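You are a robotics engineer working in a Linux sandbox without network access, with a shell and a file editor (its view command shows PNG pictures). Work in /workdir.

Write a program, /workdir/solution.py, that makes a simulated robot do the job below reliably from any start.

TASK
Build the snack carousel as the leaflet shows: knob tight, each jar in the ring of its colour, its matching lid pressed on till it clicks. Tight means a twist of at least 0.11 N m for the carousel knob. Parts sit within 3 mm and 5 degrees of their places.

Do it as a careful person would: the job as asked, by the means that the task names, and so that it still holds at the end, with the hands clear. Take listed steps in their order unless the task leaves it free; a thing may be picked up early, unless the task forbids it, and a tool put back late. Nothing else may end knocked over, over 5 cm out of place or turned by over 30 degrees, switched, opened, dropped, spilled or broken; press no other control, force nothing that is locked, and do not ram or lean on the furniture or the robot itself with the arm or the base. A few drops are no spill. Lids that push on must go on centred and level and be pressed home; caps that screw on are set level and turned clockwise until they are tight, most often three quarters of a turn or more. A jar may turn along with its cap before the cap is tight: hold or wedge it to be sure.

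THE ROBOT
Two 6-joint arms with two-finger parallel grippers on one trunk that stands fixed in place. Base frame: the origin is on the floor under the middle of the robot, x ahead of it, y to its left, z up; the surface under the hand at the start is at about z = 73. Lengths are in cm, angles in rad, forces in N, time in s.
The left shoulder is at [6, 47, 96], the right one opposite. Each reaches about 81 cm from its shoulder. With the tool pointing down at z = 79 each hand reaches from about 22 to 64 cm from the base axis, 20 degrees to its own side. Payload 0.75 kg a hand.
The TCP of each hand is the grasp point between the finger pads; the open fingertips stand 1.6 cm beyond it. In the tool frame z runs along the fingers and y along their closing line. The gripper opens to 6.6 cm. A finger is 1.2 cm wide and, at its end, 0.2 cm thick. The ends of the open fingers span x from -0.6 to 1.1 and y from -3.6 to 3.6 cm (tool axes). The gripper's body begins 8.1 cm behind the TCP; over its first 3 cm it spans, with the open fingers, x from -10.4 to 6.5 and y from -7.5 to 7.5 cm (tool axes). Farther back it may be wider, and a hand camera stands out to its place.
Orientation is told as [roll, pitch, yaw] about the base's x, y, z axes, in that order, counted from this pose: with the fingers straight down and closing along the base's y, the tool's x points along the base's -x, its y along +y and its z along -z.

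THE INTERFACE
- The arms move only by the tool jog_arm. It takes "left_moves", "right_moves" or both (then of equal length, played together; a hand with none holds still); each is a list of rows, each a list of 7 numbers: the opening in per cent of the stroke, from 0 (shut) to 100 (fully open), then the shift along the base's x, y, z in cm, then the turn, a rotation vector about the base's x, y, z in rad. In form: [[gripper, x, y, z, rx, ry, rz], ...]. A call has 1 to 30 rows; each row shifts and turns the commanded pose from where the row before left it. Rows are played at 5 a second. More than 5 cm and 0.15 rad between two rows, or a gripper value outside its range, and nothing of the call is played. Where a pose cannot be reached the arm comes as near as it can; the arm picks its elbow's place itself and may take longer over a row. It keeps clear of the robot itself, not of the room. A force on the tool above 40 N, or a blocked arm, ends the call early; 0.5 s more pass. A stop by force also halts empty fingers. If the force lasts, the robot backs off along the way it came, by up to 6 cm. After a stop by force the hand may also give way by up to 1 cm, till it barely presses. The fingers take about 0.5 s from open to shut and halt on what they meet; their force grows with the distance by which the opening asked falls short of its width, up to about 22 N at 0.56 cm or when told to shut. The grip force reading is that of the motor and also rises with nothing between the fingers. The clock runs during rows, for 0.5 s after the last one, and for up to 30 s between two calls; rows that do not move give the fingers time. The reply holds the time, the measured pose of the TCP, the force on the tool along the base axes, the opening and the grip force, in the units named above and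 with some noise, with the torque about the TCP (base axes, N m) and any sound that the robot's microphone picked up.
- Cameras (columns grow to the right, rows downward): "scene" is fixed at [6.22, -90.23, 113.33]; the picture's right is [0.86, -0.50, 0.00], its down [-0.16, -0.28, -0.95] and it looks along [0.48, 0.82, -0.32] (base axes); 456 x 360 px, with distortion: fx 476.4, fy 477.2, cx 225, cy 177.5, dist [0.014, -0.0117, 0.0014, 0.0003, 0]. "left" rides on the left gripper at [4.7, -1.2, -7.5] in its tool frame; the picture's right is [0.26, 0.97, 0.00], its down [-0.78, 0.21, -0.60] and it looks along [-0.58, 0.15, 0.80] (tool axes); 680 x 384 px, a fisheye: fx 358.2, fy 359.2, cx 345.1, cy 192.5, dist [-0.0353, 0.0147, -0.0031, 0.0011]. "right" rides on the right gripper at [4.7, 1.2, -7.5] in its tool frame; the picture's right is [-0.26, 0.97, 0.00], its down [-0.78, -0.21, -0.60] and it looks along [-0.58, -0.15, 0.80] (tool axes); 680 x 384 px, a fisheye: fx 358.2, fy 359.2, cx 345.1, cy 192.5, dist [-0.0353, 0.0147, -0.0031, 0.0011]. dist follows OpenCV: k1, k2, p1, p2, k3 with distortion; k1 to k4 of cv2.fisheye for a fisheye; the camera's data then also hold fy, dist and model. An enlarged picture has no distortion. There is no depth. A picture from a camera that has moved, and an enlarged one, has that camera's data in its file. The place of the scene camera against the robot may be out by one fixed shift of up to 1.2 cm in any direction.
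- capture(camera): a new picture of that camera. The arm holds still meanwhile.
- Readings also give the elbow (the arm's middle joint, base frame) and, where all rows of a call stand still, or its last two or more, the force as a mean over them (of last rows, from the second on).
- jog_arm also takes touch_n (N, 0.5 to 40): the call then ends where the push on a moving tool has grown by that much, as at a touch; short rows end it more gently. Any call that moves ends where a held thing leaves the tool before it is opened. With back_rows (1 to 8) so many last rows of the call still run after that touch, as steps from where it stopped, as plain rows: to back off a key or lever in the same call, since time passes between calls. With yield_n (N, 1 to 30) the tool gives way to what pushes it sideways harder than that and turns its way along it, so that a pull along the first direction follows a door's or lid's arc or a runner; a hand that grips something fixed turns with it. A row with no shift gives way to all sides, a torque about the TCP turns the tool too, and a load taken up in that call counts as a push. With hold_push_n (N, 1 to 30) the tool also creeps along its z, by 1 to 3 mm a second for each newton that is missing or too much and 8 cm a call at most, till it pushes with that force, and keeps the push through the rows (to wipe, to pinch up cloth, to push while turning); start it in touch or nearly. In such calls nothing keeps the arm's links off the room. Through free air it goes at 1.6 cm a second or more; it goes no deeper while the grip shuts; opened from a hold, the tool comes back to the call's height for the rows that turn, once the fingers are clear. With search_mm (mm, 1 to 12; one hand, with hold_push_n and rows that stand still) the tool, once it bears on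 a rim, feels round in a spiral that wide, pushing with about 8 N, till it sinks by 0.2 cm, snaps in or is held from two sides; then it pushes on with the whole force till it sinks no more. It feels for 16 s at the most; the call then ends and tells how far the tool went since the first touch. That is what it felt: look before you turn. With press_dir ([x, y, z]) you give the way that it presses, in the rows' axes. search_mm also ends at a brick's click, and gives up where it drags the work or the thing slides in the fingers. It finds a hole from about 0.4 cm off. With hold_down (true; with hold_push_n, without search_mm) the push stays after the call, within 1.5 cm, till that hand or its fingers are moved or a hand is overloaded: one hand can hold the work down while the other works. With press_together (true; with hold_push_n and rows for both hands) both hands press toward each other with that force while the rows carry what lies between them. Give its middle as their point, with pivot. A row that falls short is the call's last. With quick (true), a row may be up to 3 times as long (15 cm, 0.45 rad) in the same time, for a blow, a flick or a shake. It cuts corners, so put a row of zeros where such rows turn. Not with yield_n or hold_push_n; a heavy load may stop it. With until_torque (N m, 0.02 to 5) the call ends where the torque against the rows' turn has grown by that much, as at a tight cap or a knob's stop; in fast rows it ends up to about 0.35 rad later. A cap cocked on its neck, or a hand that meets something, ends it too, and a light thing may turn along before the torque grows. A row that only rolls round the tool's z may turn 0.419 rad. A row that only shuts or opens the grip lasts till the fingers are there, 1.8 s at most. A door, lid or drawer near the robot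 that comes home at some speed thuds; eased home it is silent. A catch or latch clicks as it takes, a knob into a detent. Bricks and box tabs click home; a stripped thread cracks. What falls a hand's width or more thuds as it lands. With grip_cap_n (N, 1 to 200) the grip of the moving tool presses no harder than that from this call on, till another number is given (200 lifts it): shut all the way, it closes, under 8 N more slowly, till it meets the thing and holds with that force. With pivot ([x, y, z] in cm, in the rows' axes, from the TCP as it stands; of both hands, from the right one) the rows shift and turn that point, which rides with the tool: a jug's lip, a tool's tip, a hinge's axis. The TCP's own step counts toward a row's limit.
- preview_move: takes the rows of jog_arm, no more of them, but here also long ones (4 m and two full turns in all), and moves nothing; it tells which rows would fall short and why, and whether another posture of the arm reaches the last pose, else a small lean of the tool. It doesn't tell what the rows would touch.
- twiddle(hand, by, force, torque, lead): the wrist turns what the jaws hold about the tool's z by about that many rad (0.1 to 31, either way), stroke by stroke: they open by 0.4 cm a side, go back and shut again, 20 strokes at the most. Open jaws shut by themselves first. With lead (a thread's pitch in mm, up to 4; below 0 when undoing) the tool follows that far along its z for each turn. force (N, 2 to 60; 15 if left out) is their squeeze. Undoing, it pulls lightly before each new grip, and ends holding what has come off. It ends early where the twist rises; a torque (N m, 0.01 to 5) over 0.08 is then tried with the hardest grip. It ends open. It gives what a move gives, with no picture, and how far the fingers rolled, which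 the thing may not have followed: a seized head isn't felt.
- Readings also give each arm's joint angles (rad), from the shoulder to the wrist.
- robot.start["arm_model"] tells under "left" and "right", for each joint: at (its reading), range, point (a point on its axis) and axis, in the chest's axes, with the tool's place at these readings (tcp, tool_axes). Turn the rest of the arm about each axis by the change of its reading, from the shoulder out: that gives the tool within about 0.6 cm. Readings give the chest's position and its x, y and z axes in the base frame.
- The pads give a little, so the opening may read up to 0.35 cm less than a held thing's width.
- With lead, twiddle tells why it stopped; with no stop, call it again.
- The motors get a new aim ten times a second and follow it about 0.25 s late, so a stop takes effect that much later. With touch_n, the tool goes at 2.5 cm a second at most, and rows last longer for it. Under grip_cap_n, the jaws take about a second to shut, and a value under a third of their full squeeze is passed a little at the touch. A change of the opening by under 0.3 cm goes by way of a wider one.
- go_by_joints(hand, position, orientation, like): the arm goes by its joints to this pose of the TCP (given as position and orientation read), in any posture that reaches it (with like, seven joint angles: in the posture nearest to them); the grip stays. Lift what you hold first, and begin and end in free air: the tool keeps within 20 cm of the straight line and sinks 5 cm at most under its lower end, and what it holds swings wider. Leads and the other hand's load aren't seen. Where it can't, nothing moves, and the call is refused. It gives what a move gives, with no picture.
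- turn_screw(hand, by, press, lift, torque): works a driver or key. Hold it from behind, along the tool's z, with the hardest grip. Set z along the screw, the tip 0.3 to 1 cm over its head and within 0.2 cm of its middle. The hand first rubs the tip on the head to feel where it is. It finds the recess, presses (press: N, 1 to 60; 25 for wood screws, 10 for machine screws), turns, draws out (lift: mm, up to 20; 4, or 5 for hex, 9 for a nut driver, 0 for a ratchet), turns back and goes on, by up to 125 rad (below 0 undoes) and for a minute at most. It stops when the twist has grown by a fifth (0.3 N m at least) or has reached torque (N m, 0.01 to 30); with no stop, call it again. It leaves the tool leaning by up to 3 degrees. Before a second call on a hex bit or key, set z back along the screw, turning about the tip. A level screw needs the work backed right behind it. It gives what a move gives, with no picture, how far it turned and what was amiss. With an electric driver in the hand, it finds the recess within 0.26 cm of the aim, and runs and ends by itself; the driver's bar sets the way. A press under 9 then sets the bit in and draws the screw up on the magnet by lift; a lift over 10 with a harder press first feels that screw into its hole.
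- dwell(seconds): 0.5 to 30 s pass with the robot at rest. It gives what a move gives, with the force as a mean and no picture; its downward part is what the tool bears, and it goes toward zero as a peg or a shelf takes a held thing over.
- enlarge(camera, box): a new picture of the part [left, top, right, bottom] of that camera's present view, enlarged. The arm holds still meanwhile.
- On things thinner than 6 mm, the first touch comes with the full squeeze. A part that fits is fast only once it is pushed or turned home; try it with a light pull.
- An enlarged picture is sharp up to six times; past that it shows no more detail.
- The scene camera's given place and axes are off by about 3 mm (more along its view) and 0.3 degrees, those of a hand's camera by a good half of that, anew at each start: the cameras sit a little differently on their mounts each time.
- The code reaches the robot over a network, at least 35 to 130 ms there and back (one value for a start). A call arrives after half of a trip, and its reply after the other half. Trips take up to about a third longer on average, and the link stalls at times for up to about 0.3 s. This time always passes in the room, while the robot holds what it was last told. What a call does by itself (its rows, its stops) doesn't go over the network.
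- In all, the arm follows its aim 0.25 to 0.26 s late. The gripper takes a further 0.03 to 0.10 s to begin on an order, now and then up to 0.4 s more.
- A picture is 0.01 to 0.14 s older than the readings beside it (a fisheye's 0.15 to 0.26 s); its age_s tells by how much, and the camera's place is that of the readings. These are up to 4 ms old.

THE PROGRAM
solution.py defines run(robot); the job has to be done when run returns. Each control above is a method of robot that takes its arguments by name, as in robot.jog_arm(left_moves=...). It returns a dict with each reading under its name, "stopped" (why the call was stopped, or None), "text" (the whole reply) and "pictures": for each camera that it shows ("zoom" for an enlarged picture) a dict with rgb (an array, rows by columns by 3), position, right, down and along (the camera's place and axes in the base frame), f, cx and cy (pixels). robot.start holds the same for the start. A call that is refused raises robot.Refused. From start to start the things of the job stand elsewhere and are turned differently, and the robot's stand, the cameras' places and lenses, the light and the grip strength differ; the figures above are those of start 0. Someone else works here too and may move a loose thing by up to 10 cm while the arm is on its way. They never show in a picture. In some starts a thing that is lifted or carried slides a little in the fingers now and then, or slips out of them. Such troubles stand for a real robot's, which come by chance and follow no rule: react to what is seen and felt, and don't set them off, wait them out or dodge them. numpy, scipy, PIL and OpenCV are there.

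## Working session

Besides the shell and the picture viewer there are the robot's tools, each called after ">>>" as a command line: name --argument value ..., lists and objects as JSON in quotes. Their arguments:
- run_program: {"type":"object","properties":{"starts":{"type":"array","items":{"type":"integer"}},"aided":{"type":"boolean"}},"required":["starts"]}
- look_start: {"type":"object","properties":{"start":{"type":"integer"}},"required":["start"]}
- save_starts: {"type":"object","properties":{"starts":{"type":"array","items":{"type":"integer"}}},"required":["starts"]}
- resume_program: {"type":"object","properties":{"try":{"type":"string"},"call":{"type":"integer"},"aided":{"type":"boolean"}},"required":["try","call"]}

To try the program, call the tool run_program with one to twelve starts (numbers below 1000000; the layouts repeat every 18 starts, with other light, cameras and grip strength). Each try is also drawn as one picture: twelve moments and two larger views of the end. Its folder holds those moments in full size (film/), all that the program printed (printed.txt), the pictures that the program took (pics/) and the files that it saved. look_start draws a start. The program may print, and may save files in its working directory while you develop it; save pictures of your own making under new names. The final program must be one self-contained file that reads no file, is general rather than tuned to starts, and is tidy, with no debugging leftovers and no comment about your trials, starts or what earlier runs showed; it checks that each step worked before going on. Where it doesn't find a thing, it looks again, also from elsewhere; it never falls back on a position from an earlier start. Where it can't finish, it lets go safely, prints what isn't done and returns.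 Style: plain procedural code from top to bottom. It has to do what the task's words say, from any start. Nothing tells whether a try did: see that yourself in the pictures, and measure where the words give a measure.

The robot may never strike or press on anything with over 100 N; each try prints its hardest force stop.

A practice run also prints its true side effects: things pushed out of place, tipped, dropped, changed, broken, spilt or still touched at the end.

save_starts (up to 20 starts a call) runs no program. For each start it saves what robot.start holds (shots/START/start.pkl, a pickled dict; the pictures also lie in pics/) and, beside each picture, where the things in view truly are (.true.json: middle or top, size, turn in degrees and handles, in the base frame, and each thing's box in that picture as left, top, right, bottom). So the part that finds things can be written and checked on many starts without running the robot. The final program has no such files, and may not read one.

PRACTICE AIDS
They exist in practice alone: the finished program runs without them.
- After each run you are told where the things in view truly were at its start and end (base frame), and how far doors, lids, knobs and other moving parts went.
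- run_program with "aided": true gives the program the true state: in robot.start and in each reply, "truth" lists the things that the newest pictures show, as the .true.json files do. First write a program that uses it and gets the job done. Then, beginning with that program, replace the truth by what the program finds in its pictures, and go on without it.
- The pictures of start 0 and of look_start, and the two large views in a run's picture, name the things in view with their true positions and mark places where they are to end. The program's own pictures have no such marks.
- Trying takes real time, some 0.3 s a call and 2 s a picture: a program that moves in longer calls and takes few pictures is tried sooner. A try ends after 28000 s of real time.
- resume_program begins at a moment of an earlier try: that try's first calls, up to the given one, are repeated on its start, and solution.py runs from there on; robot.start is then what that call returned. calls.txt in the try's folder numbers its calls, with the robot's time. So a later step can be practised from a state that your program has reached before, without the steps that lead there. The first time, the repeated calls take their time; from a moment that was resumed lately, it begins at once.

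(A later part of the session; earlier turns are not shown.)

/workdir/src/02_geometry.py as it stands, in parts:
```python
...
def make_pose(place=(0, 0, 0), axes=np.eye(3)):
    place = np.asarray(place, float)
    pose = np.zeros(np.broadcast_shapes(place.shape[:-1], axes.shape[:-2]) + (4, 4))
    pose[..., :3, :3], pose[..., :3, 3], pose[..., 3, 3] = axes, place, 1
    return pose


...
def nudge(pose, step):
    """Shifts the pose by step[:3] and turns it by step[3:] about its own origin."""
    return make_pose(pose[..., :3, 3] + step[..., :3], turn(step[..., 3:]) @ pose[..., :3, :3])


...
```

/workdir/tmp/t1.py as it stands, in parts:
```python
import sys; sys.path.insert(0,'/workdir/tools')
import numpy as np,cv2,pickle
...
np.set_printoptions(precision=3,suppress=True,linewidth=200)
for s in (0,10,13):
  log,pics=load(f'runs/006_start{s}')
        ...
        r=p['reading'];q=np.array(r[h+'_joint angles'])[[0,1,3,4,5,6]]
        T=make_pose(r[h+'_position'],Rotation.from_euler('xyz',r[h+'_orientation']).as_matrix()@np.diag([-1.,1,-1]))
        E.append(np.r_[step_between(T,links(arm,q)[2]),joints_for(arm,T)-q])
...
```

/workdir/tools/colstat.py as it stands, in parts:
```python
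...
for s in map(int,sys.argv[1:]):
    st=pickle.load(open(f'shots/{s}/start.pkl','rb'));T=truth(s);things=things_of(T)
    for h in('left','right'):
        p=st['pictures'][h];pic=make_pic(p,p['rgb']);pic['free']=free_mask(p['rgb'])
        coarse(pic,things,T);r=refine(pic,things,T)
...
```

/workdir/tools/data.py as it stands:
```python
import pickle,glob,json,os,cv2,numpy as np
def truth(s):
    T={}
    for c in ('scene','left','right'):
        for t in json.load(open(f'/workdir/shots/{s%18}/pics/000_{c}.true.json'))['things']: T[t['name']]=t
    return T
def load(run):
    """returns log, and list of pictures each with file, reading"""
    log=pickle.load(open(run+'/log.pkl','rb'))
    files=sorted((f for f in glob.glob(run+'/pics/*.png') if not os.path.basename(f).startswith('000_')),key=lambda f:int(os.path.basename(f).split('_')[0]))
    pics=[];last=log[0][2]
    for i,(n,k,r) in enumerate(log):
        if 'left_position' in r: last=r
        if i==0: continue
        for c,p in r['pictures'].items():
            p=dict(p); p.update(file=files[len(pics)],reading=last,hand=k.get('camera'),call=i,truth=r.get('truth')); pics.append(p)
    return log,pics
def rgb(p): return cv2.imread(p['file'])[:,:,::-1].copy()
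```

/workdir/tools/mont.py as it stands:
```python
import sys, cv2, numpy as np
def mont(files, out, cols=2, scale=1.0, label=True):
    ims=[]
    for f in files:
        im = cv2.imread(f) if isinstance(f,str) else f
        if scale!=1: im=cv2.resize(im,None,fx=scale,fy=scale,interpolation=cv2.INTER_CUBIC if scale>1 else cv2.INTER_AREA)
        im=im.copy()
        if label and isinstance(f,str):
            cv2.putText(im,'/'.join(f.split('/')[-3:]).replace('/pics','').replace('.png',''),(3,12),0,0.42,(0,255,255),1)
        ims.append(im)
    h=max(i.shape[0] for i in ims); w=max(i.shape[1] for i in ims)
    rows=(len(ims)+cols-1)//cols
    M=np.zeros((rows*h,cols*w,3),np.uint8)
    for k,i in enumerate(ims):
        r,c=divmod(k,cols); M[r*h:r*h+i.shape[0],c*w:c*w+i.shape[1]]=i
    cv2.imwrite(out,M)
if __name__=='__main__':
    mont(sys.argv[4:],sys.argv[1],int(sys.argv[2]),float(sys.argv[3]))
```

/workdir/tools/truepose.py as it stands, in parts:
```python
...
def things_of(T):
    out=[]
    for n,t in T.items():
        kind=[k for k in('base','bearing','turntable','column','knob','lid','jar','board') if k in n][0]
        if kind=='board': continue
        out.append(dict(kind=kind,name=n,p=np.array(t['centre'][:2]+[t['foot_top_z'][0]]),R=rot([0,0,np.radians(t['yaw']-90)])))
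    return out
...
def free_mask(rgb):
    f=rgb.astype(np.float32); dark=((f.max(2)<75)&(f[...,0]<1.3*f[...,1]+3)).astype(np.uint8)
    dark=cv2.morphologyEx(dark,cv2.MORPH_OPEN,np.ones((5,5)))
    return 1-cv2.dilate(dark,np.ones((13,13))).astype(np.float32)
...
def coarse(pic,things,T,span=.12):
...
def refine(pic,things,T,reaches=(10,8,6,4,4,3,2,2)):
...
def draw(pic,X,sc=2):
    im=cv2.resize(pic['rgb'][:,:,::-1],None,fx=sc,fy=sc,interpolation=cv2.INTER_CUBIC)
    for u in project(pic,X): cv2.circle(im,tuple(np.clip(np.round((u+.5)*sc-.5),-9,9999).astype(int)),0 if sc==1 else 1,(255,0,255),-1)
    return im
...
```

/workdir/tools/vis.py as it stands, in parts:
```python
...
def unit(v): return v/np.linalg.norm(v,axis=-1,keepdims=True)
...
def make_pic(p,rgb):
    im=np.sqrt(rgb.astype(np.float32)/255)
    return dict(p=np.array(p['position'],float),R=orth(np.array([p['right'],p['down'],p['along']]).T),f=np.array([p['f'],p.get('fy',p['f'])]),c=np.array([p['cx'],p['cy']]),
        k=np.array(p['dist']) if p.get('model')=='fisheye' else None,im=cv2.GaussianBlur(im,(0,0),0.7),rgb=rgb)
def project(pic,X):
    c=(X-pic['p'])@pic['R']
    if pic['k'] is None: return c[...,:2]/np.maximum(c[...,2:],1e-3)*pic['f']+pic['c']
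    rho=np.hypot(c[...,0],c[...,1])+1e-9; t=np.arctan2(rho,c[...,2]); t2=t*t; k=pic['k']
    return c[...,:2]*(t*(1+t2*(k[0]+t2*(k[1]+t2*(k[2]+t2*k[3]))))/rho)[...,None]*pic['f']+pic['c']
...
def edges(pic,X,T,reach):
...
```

View /workdir/tmp/a.png

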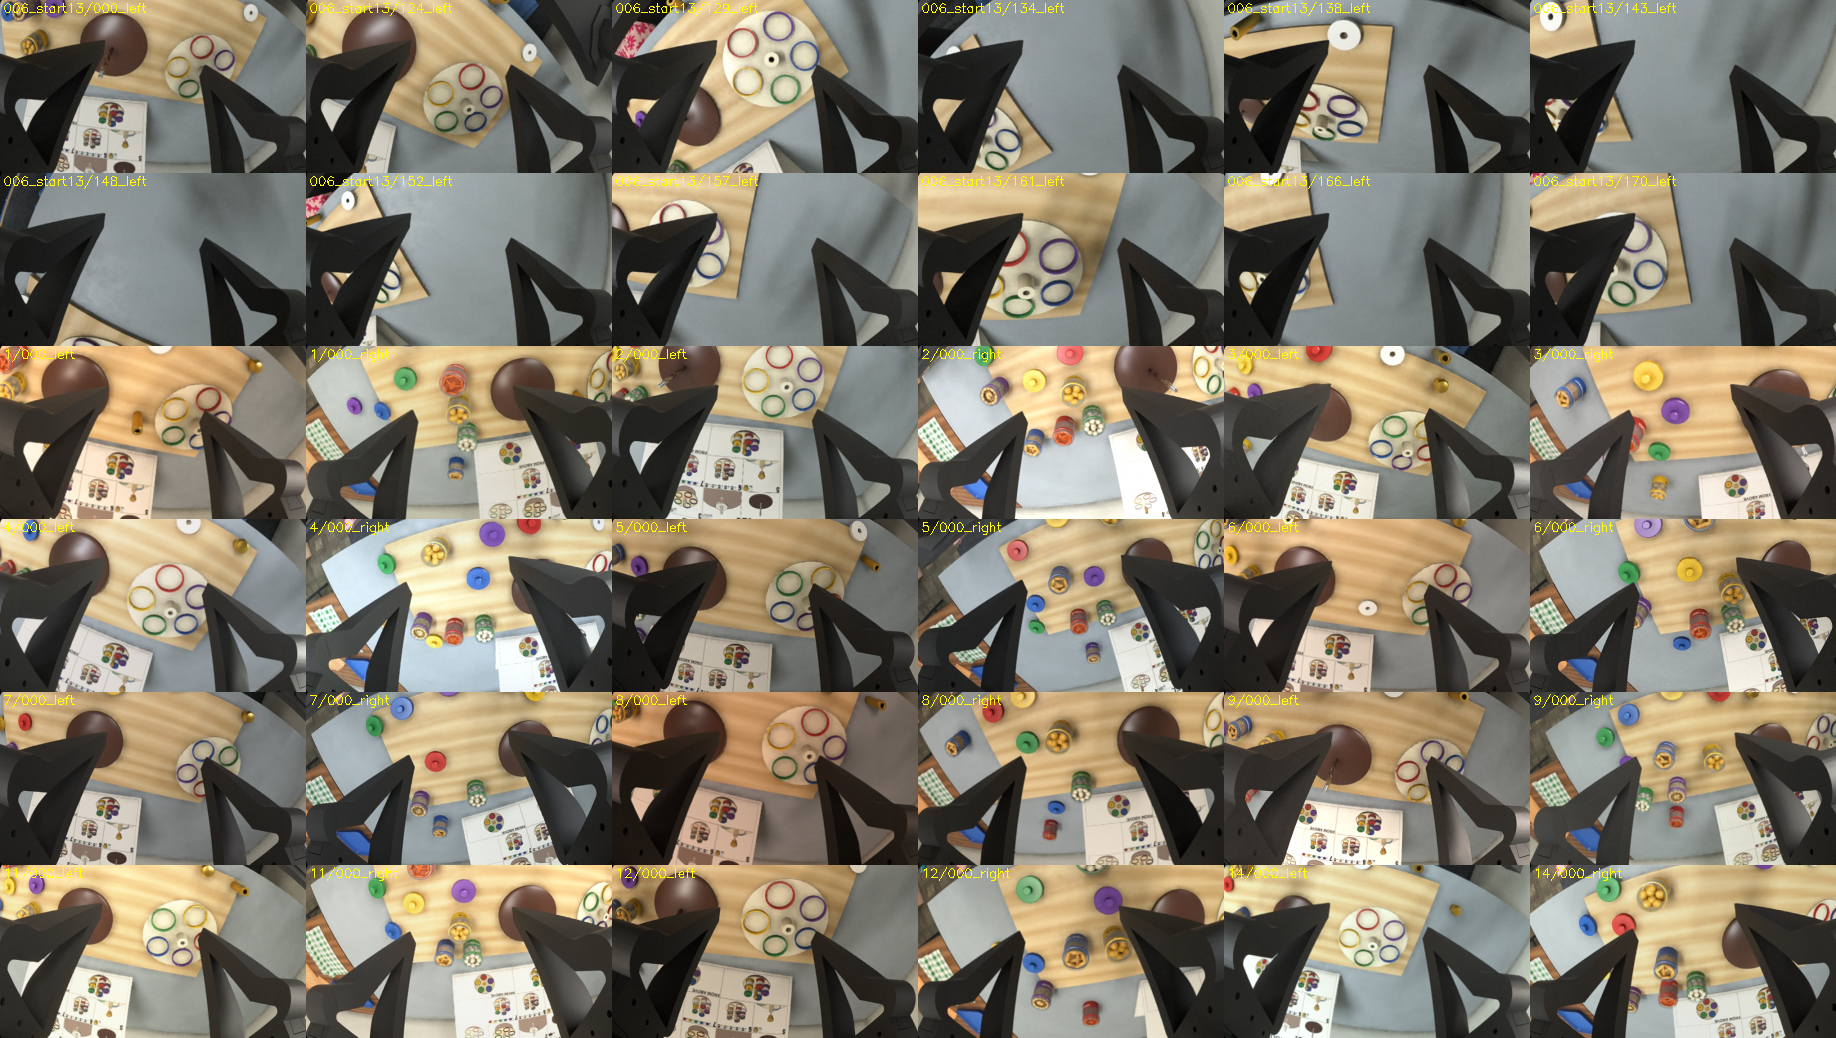

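```bash
cd /workdir && cat > tmp/fing.py <<'EOF'
import sys; sys.path.insert(0,'/workdir/tools')
exec(open('tmp/t1.py').read().split('for s in')[0])
import vis
from scipy.optimize import least_squares
from mont import mont
P=[]
for s in range(36):
    st=pickle.load(open(f'shots/{s}/start.pkl','rb'))
    for h in('left','right'):
        p=st['pictures'][h];pic=vis.make_pic(p,p['rgb']);T=make_pose(st[h+'_position'],Rotation.from_euler('xyz',st[h+'_orientation']).as_matrix()@np.diag([-1.,1,-1]))
        c=np.linalg.inv(T)@make_pose(pic['p'],pic['R']);pic['p']=c[:3,3];pic['R']=c[:3,:3];pic['c0']=c;pic['free']=np.ones((384,680),np.float32);pic['h']=h;pic['d']=np.zeros(6)
        g=np.minimum(p['rgb'].max(2),110).astype(np.float32)/255;pic['im']=cv2.GaussianBlur(np.dstack([g,g,g]),(0,0),.8);P.append(pic)
def pts(w):
    x0,k0,x1,k1,t0,ku,zt=w;X=[];D=[];K=[]
    for s in(-1,1):
        z=np.arange(.2,5.2,.2)
        X+=[np.c_[x0-k0*z,s*(3.3+0*z),zt-z],np.c_[x1+k1*z,s*(3.3+t0+ku*z),zt-z]];D+=[np.tile(unit(np.array([k0,0,1])),(len(z),1)),np.tile(unit(np.array([k1,s*ku,-1])),(len(z),1))]
        u=np.linspace(.2,.8,5);X+=[np.c_[x0+(x1-x0)*u,s*3.3+0*u,zt+0*u]];D+=[np.tile([1.,0,0],(5,1))]
    return np.vstack(X),np.vstack(D)
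w=np.array([-.1,.24,.85,.33,.2,.25,1.6])
for reach in(25,20,15,10,6,4,3,3):
    X,D=pts(w);dX=np.stack([(pts(w+1e-4*e)[0]-X)/1e-4 for e in np.eye(7)],-1);HH=np.eye(7)*1e-2;bb=np.zeros(7);S=[];R=[]
    for pic in P:
        ok,off,b,G,uv,n=vis.edges(pic,X,D,reach);A=np.einsum('ni,nij->nj',G,dX);B=-np.c_[G,np.cross(X-pic['p'],G)]
        W=ok*np.minimum(b/.05,1)/(1+(off/(reach*.4))**2)*.1;L=np.diag(1/np.r_[[.2]*3,[.004]*3]**2)
        Hi=np.linalg.inv((B.T*W)@B+L);g=(B.T*W)@off-L@pic['d'];C=(A.T*W)@B
        HH+=(A.T*W)@A-C@Hi@C.T;bb+=(A.T*W)@off-C@Hi@g;S.append((Hi,g,C));R.append(np.where(ok,off,np.nan))
    dw=np.linalg.solve(HH,bb);w=w+dw
    for pic,(Hi,g,C) in zip(P,S):
        pic['d']=pic['d']+Hi@(g-C.T@dw);c=nudge(pic['c0'],pic['d']);pic['p']=c[:3,3];pic['R']=c[:3,:3]
    print(w,np.nanmedian(np.abs(R)))
print(np.sqrt(np.diag(np.linalg.inv(HH))))
for k in(0,1): print(np.mean([p['d'] for p in P[k::2]],0),np.std([p['d'] for p in P[k::2]],0),np.mean([p['p'] for p in P[k::2]],0),np.std([p['p'] for p in P[k::2]],0),np.std([p['c0'][:3,3] for p in P[k::2]],0));print(np.nanmedian(R[k::2],0).round(1))
ims=[]
for pic in P[:4]:
    im=pic['rgb'][:,:,::-1].copy();im=(255*(im/255)**.6).astype(np.uint8)
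    for u in vis.project(pic,pts(w)[0]): cv2.circle(im,tuple(np.round(u).astype(int)),1,(255,0,255),-1)
    ims.append(im)
mont(ims,'tmp/a.png',2,1.2)
EOF
python3 tmp/fing.py
```

```text
[-0.089  0.182  0.882  0.225  0.001  0.5    1.564] 5.760532841086388
[-0.102  0.175  0.976  0.224 -0.305  0.341  1.56 ] 1.41125213727355
[-0.104  0.175  0.952  0.232 -0.172  0.329  1.554] 1.0990767106413841
[-0.1    0.177  0.945  0.232 -0.126  0.327  1.546] 0.5778379514813423
[-0.093  0.181  0.937  0.23  -0.08   0.336  1.527] 0.5450209248811007
[-0.082  0.189  0.927  0.226 -0.013  0.349  1.5  ] 0.5255036894232035
[-0.066  0.2    0.912  0.222  0.073  0.361  1.47 ] 0.4443762544542551
[-0.058  0.206  0.906  0.22   0.114  0.366  1.46 ] 0.3530258983373642
[0.025 0.003 0.031 0.006 0.07  0.02  0.027]
[ 0.015  0.114 -0.025  0.     0.    -0.   ] [0.139 0.094 0.14  0.001 0.001 0.001] [ 4.735 -1.139 -7.575] [0.132 0.092 0.142] [0.029 0.025 0.017]
[ 2.3  2.2  2.1  2.   1.7  1.6  1.3  0.9  0.6  0.4  0.  -0.3 -0.6 -1.1 -1.3 -1.7 -2.2 -2.3 -2.5 -2.8 -2.7 -2.5 -3.  -0.8 -0.5 -0.2  0.  -0.   0.   0.  -0.   0.   0.1  0.1 -0.   0.  -0.   0.1  0.1
  0.1  0.1  0.  -0.  -0.1  0.  -0.1 -0.3 -0.1 -0.1 -0.4  2.5  2.5  2.4  2.5  2.5  0.4  0.4  0.4  0.2  0.1  0.1  0.1  0.1  0.1 -0.   0.  -0.1  0.  -0.1 -0.2 -0.2 -0.2 -0.3 -0.3 -0.3 -0.4 -0.4 -0.5
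 -0.5 -0.5  0.3  0.2 -0.  -0.  -0.1 -0.   0.  -0.  -0.1 -0.2 -0.2 -0.2 -0.2 -0.2 -0.2 -0.1 -0.1 -0.2 -0.1 -0.1 -0.  -0.1 -0.  -0.   0.2  0.4  0.4  0.5  0.3  0.4]
[-0.015 -0.021  0.025 -0.001 -0.     0.001] [0.114 0.161 0.112 0.001 0.001 0.001] [ 4.706  1.215 -7.537] [0.095 0.09  0.113] [0.092 0.104 0.013]
[-0.8 -0.6 -0.5 -0.6 -0.5 -0.4 -0.2 -0.2 -0.2 -0.1 -0.1 -0.1  0.   0.1  0.1  0.1  0.3  0.3  0.3  0.4  0.5  0.5  0.5  0.7  0.8 -0.2 -0.1 -0.   0.  -0.1 -0.1  0.   0.1 -0.  -0.   0.  -0.1 -0.  -0.
 -0.  -0.1 -0.1 -0.1 -0.  -0.1 -0.1 -0.1 -0.1 -0.2 -0.5 -0.4 -0.4 -0.4 -0.3 -0.4 -2.5 -2.4 -2.1 -1.8 -1.7 -1.5 -1.2 -0.9 -0.8 -0.3 -0.2  0.2  0.6  0.9  1.4  1.6  2.   2.4  2.6  2.8  2.9 -1.2 -1.6
  nan  nan  0.1  0.1  0.2 -0.  -0.   0.2 -0.2 -0.2 -0.2 -0.3 -0.3 -0.3 -0.4 -0.3 -0.4 -0.3 -0.2 -0.  -0.1  0.   0.1  0.1  0.1  0.1  0.3 -2.7 -2.7 -2.6 -2.5 -2.4]/workdir/tmp/fing.py:33: RuntimeWarning: All-NaN slice encountered
  for k in(0,1): print(np.mean([p['d'] for p in P[k::2]],0),np.std([p['d'] for p in P[k::2]],0),np.mean([p['p'] for p in P[k::2]],0),np.std([p['p'] for p in P[k::2]],0),np.std([p['c0'][:3,3] for p in P[k::2]],0));print(np.nanmedian(R[k::2],0).round(1))
```

View /workdir/tmp/a.png

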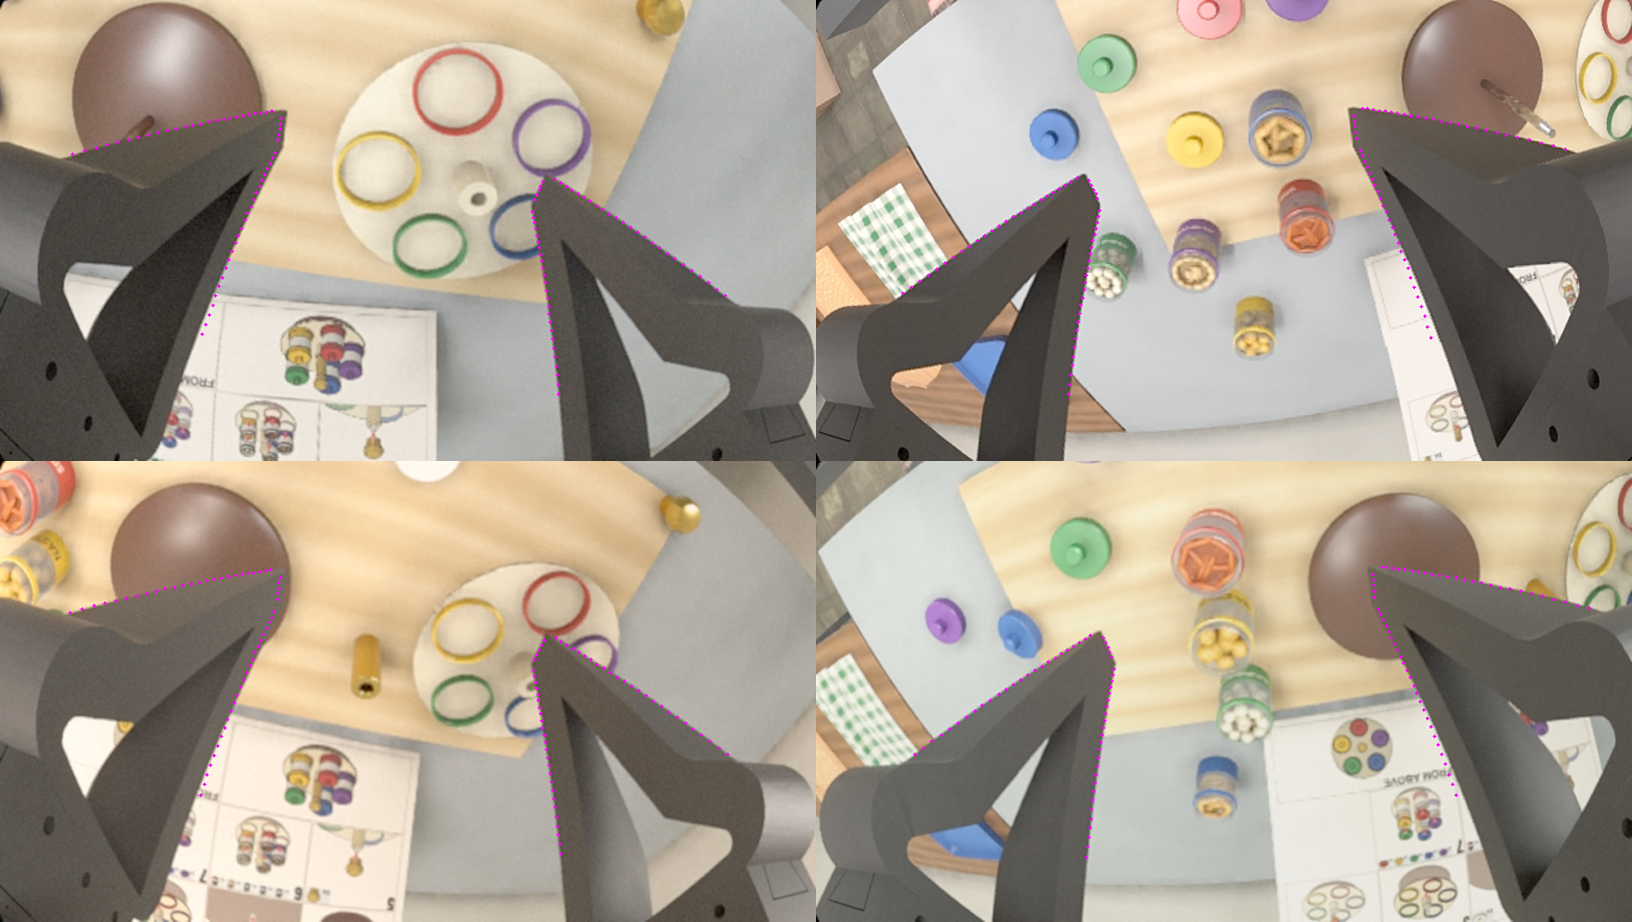

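```bash
cd /workdir && sed -i 's/x0,k0,x1,k1,t0,ku,zt=w/x0,k0,x1,k1,t0,ku,zt,u0,ki=w/; s/s\*(3.3+0\*z)/s*(3.3+u0+ki*z)/; s/s\*3.3+0\*u/s*(3.3+u0)+0*u/; s/w=np.array(\[-.1,.24,.85,.33,.2,.25,1.6\])/w=np.array([-.06,.21,.9,.22,.1,.36,1.5,0,0.03])/; s/np.eye(7)/np.eye(9)/g; s/np.zeros(7)/np.zeros(9)/; s/(25,20,15,10,6,4,3,3)/(20,15,10,10,6,4,3,3,3)/' tmp/fing.py && python3 tmp/fing.py 2>&1 | cut -c1-250
```

```text
[-0.143  0.334  0.758  0.217  0.444  0.377  1.629  0.027  0.087] 3.828516498208046
[ 0.041  0.374  0.898  0.215  0.378  0.381  1.261 -0.112  0.102] 0.5050308243371546
[ 0.073  0.372  0.925  0.214  0.335  0.388  1.206 -0.13   0.105] 0.3873668611049652
[ 0.077  0.371  0.928  0.215  0.33   0.387  1.199 -0.132  0.105] 0.2405831143260002
[ 0.076  0.371  0.926  0.216  0.339  0.38   1.199 -0.131  0.105] 0.23656786978244781
[ 0.075  0.371  0.925  0.216  0.345  0.378  1.201 -0.131  0.105] 0.2273734211921692
[ 0.074  0.371  0.924  0.216  0.349  0.376  1.203 -0.13   0.105] 0.22482095658779144
[ 0.073  0.371  0.923  0.216  0.351  0.376  1.204 -0.129  0.105] 0.2221020609140396
[ 0.072  0.371  0.922  0.216  0.354  0.376  1.205 -0.129  0.105] 0.2197554111480713
[0.096 0.007 0.082 0.006 0.105 0.021 0.176 0.063 0.004]
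[ 0.019  0.09  -0.033 -0.001  0.     0.   ] [0.151 0.099 0.17  0.001 0.001 0.001] [ 4.738 -1.162 -7.584] [0.145 0.098 0.173] [0.029 0.025 0.017]
[-0.   0.1  0.1  0.1  0.2  0.2  0.1  0.1  0.  -0.1 -0.1 -0.3 -0.1 -0.2 -0.1  0.  -0.1 -0.1 -0.1 -0.1 -0.1  0.   0.   0.2  0.1 -0.1 -0.1 -0.1 -0.   0.  -0.   0.  -0.1  0.   0.   0.1  0.1  0.   0.
  0.1 -0.   0.  -0.1 -0.1 -0.2 -0.1  0.  -0.1 -0.4  1.5  0.  -0.1 -0.2 -0.2 -0.2  0.  -0.1 -0.2  0.  -0.1 -0.1 -0.1 -0.2 -0.  -0.   0.   0.  -0.1 -0.1 -0.1 -0.1 -0.1 -0.1  0.  -0.  -0.  -0.  -0.
 -0.1 -0.   0.1 -0.   0.1  0.1  0.1 -0.1 -0.  -0.1 -0.1 -0.1 -0.2 -0.1 -0.1 -0.1 -0.1 -0.1 -0.1 -0.1 -0.  -0.1 -0.  -0.   0.1  0.4 -0.8  0.1  0.1  0.   0.1  0.1]
[-0.019 -0.003  0.033 -0.    -0.     0.   ] [0.116 0.157 0.164 0.001 0.001 0.002] [ 4.702  1.233 -7.528] [0.101 0.09  0.163] [0.092 0.104 0.013]
[-0.2 -0.2 -0.2 -0.3 -0.1 -0.1 -0.   0.1 -0.1 -0.1 -0.1 -0.   0.   0.   0.  -0.  -0.  -0.1 -0.1 -0.1 -0.  -0.   0.   0.   0.1 -0.1 -0.  -0.1 -0.  -0.1 -0.  -0.1 -0.1 -0.  -0.  -0.  -0.  -0.  -0.
 -0.1 -0.  -0.1 -0.  -0.  -0.1 -0.1 -0.1 -0.4 -0.5  1.   0.   0.1  0.1  0.1  0.1 -0.  -0.1 -0.  -0.1 -0.  -0.2 -0.3  0.1 -0.   0.1  0.1 -0.   0.1 -0.   0.1  0.1  0.   0.1  0.1  0.1  0.   0.1  0.1
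  0.  -0.   0.1  0.1  0.2  0.1 -0.1 -0.1 -0.2 -0.1 -0.2 -0.4 -0.3 -0.4 -0.3 -0.3 -0.1  0.   0.   0.1  0.1  0.   0.   0.   0.1  0.2 -1.4 -0.1  0.   0.1  0.1  0.2]
```

```bash
cd /workdir && sed -i 's/w=np.array(\[-.06,.21,.9,.22,.1,.36,1.5,0,0.03\])/w=np.array([-.14,.37,.75,.217,.4,.38,1.6,0,0.105])/; s/;bb=np.zeros(9)/;HH[6,6]=1e9;bb=np.zeros(9)/' tmp/fing.py && python3 tmp/fing.py 2>&1 | cut -c1-250 | sed -n '9,11p;16p'
```

```text
[-0.133  0.369  0.758  0.215  0.506  0.378  1.6    0.011  0.104] 0.2207278162240982
[0.03  0.007 0.035 0.006 0.08  0.021 0.    0.009 0.003]
[ 0.02   0.042 -0.027 -0.     0.     0.   ] [0.157 0.103 0.177 0.001 0.001 0.001] [ 4.739 -1.21  -7.578] [0.151 0.101 0.179] [0.029 0.025 0.017]
[-0.3 -0.2 -0.2 -0.3 -0.1 -0.1 -0.1 -0.1 -0.  -0.1 -0.1 -0.1 -0.  -0.   0.  -0.  -0.  -0.1 -0.1 -0.1 -0.1  0.   0.   0.   0.1 -0.1 -0.1 -0.1 -0.1 -0.1 -0.  -0.1 -0.1 -0.1 -0.1  0.  -0.   0.  -0.
```

```bash
cd /workdir && cat > tmp/leaf.py <<'EOF'
import sys; sys.path.insert(0,'/workdir/tools')
from truepose import *
def leaf(T):
    c=np.array(T['carousel board']['centre'][:2]+[73.]);C=c+np.array([[19,-21,0],[19,21,0],[33,21,26.5],[33,-21,26.5],[19,-21,0]])
    return np.vstack([np.linspace(C[i],C[i+1],60) for i in range(4)])
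ims=[]
for s in range(18):
    st=pickle.load(open(f'shots/{s}/start.pkl','rb'));T=truth(s);p=st['pictures']['right'];pic=make_pic(p,p['rgb']);pic['free']=free_mask(p['rgb']);th=things_of(T)
    coarse(pic,th,T);refine(pic,th,T);ims.append(draw(pic,leaf(T),1)[100:,200:])
mont(ims,'tmp/a.png',5,.75)
ims=[]
for s in range(18):
    st=pickle.load(open(f'shots/{s}/start.pkl','rb'));T=truth(s);p=st['pictures']['scene'];pic=make_pic(p,p['rgb']);ims.append(cv2.resize(draw(pic,leaf(T),1),(400,300)))
mont(ims,'tmp/b.png',6,.75)
EOF
python3 tmp/leaf.py
```

```text
(no output)
```

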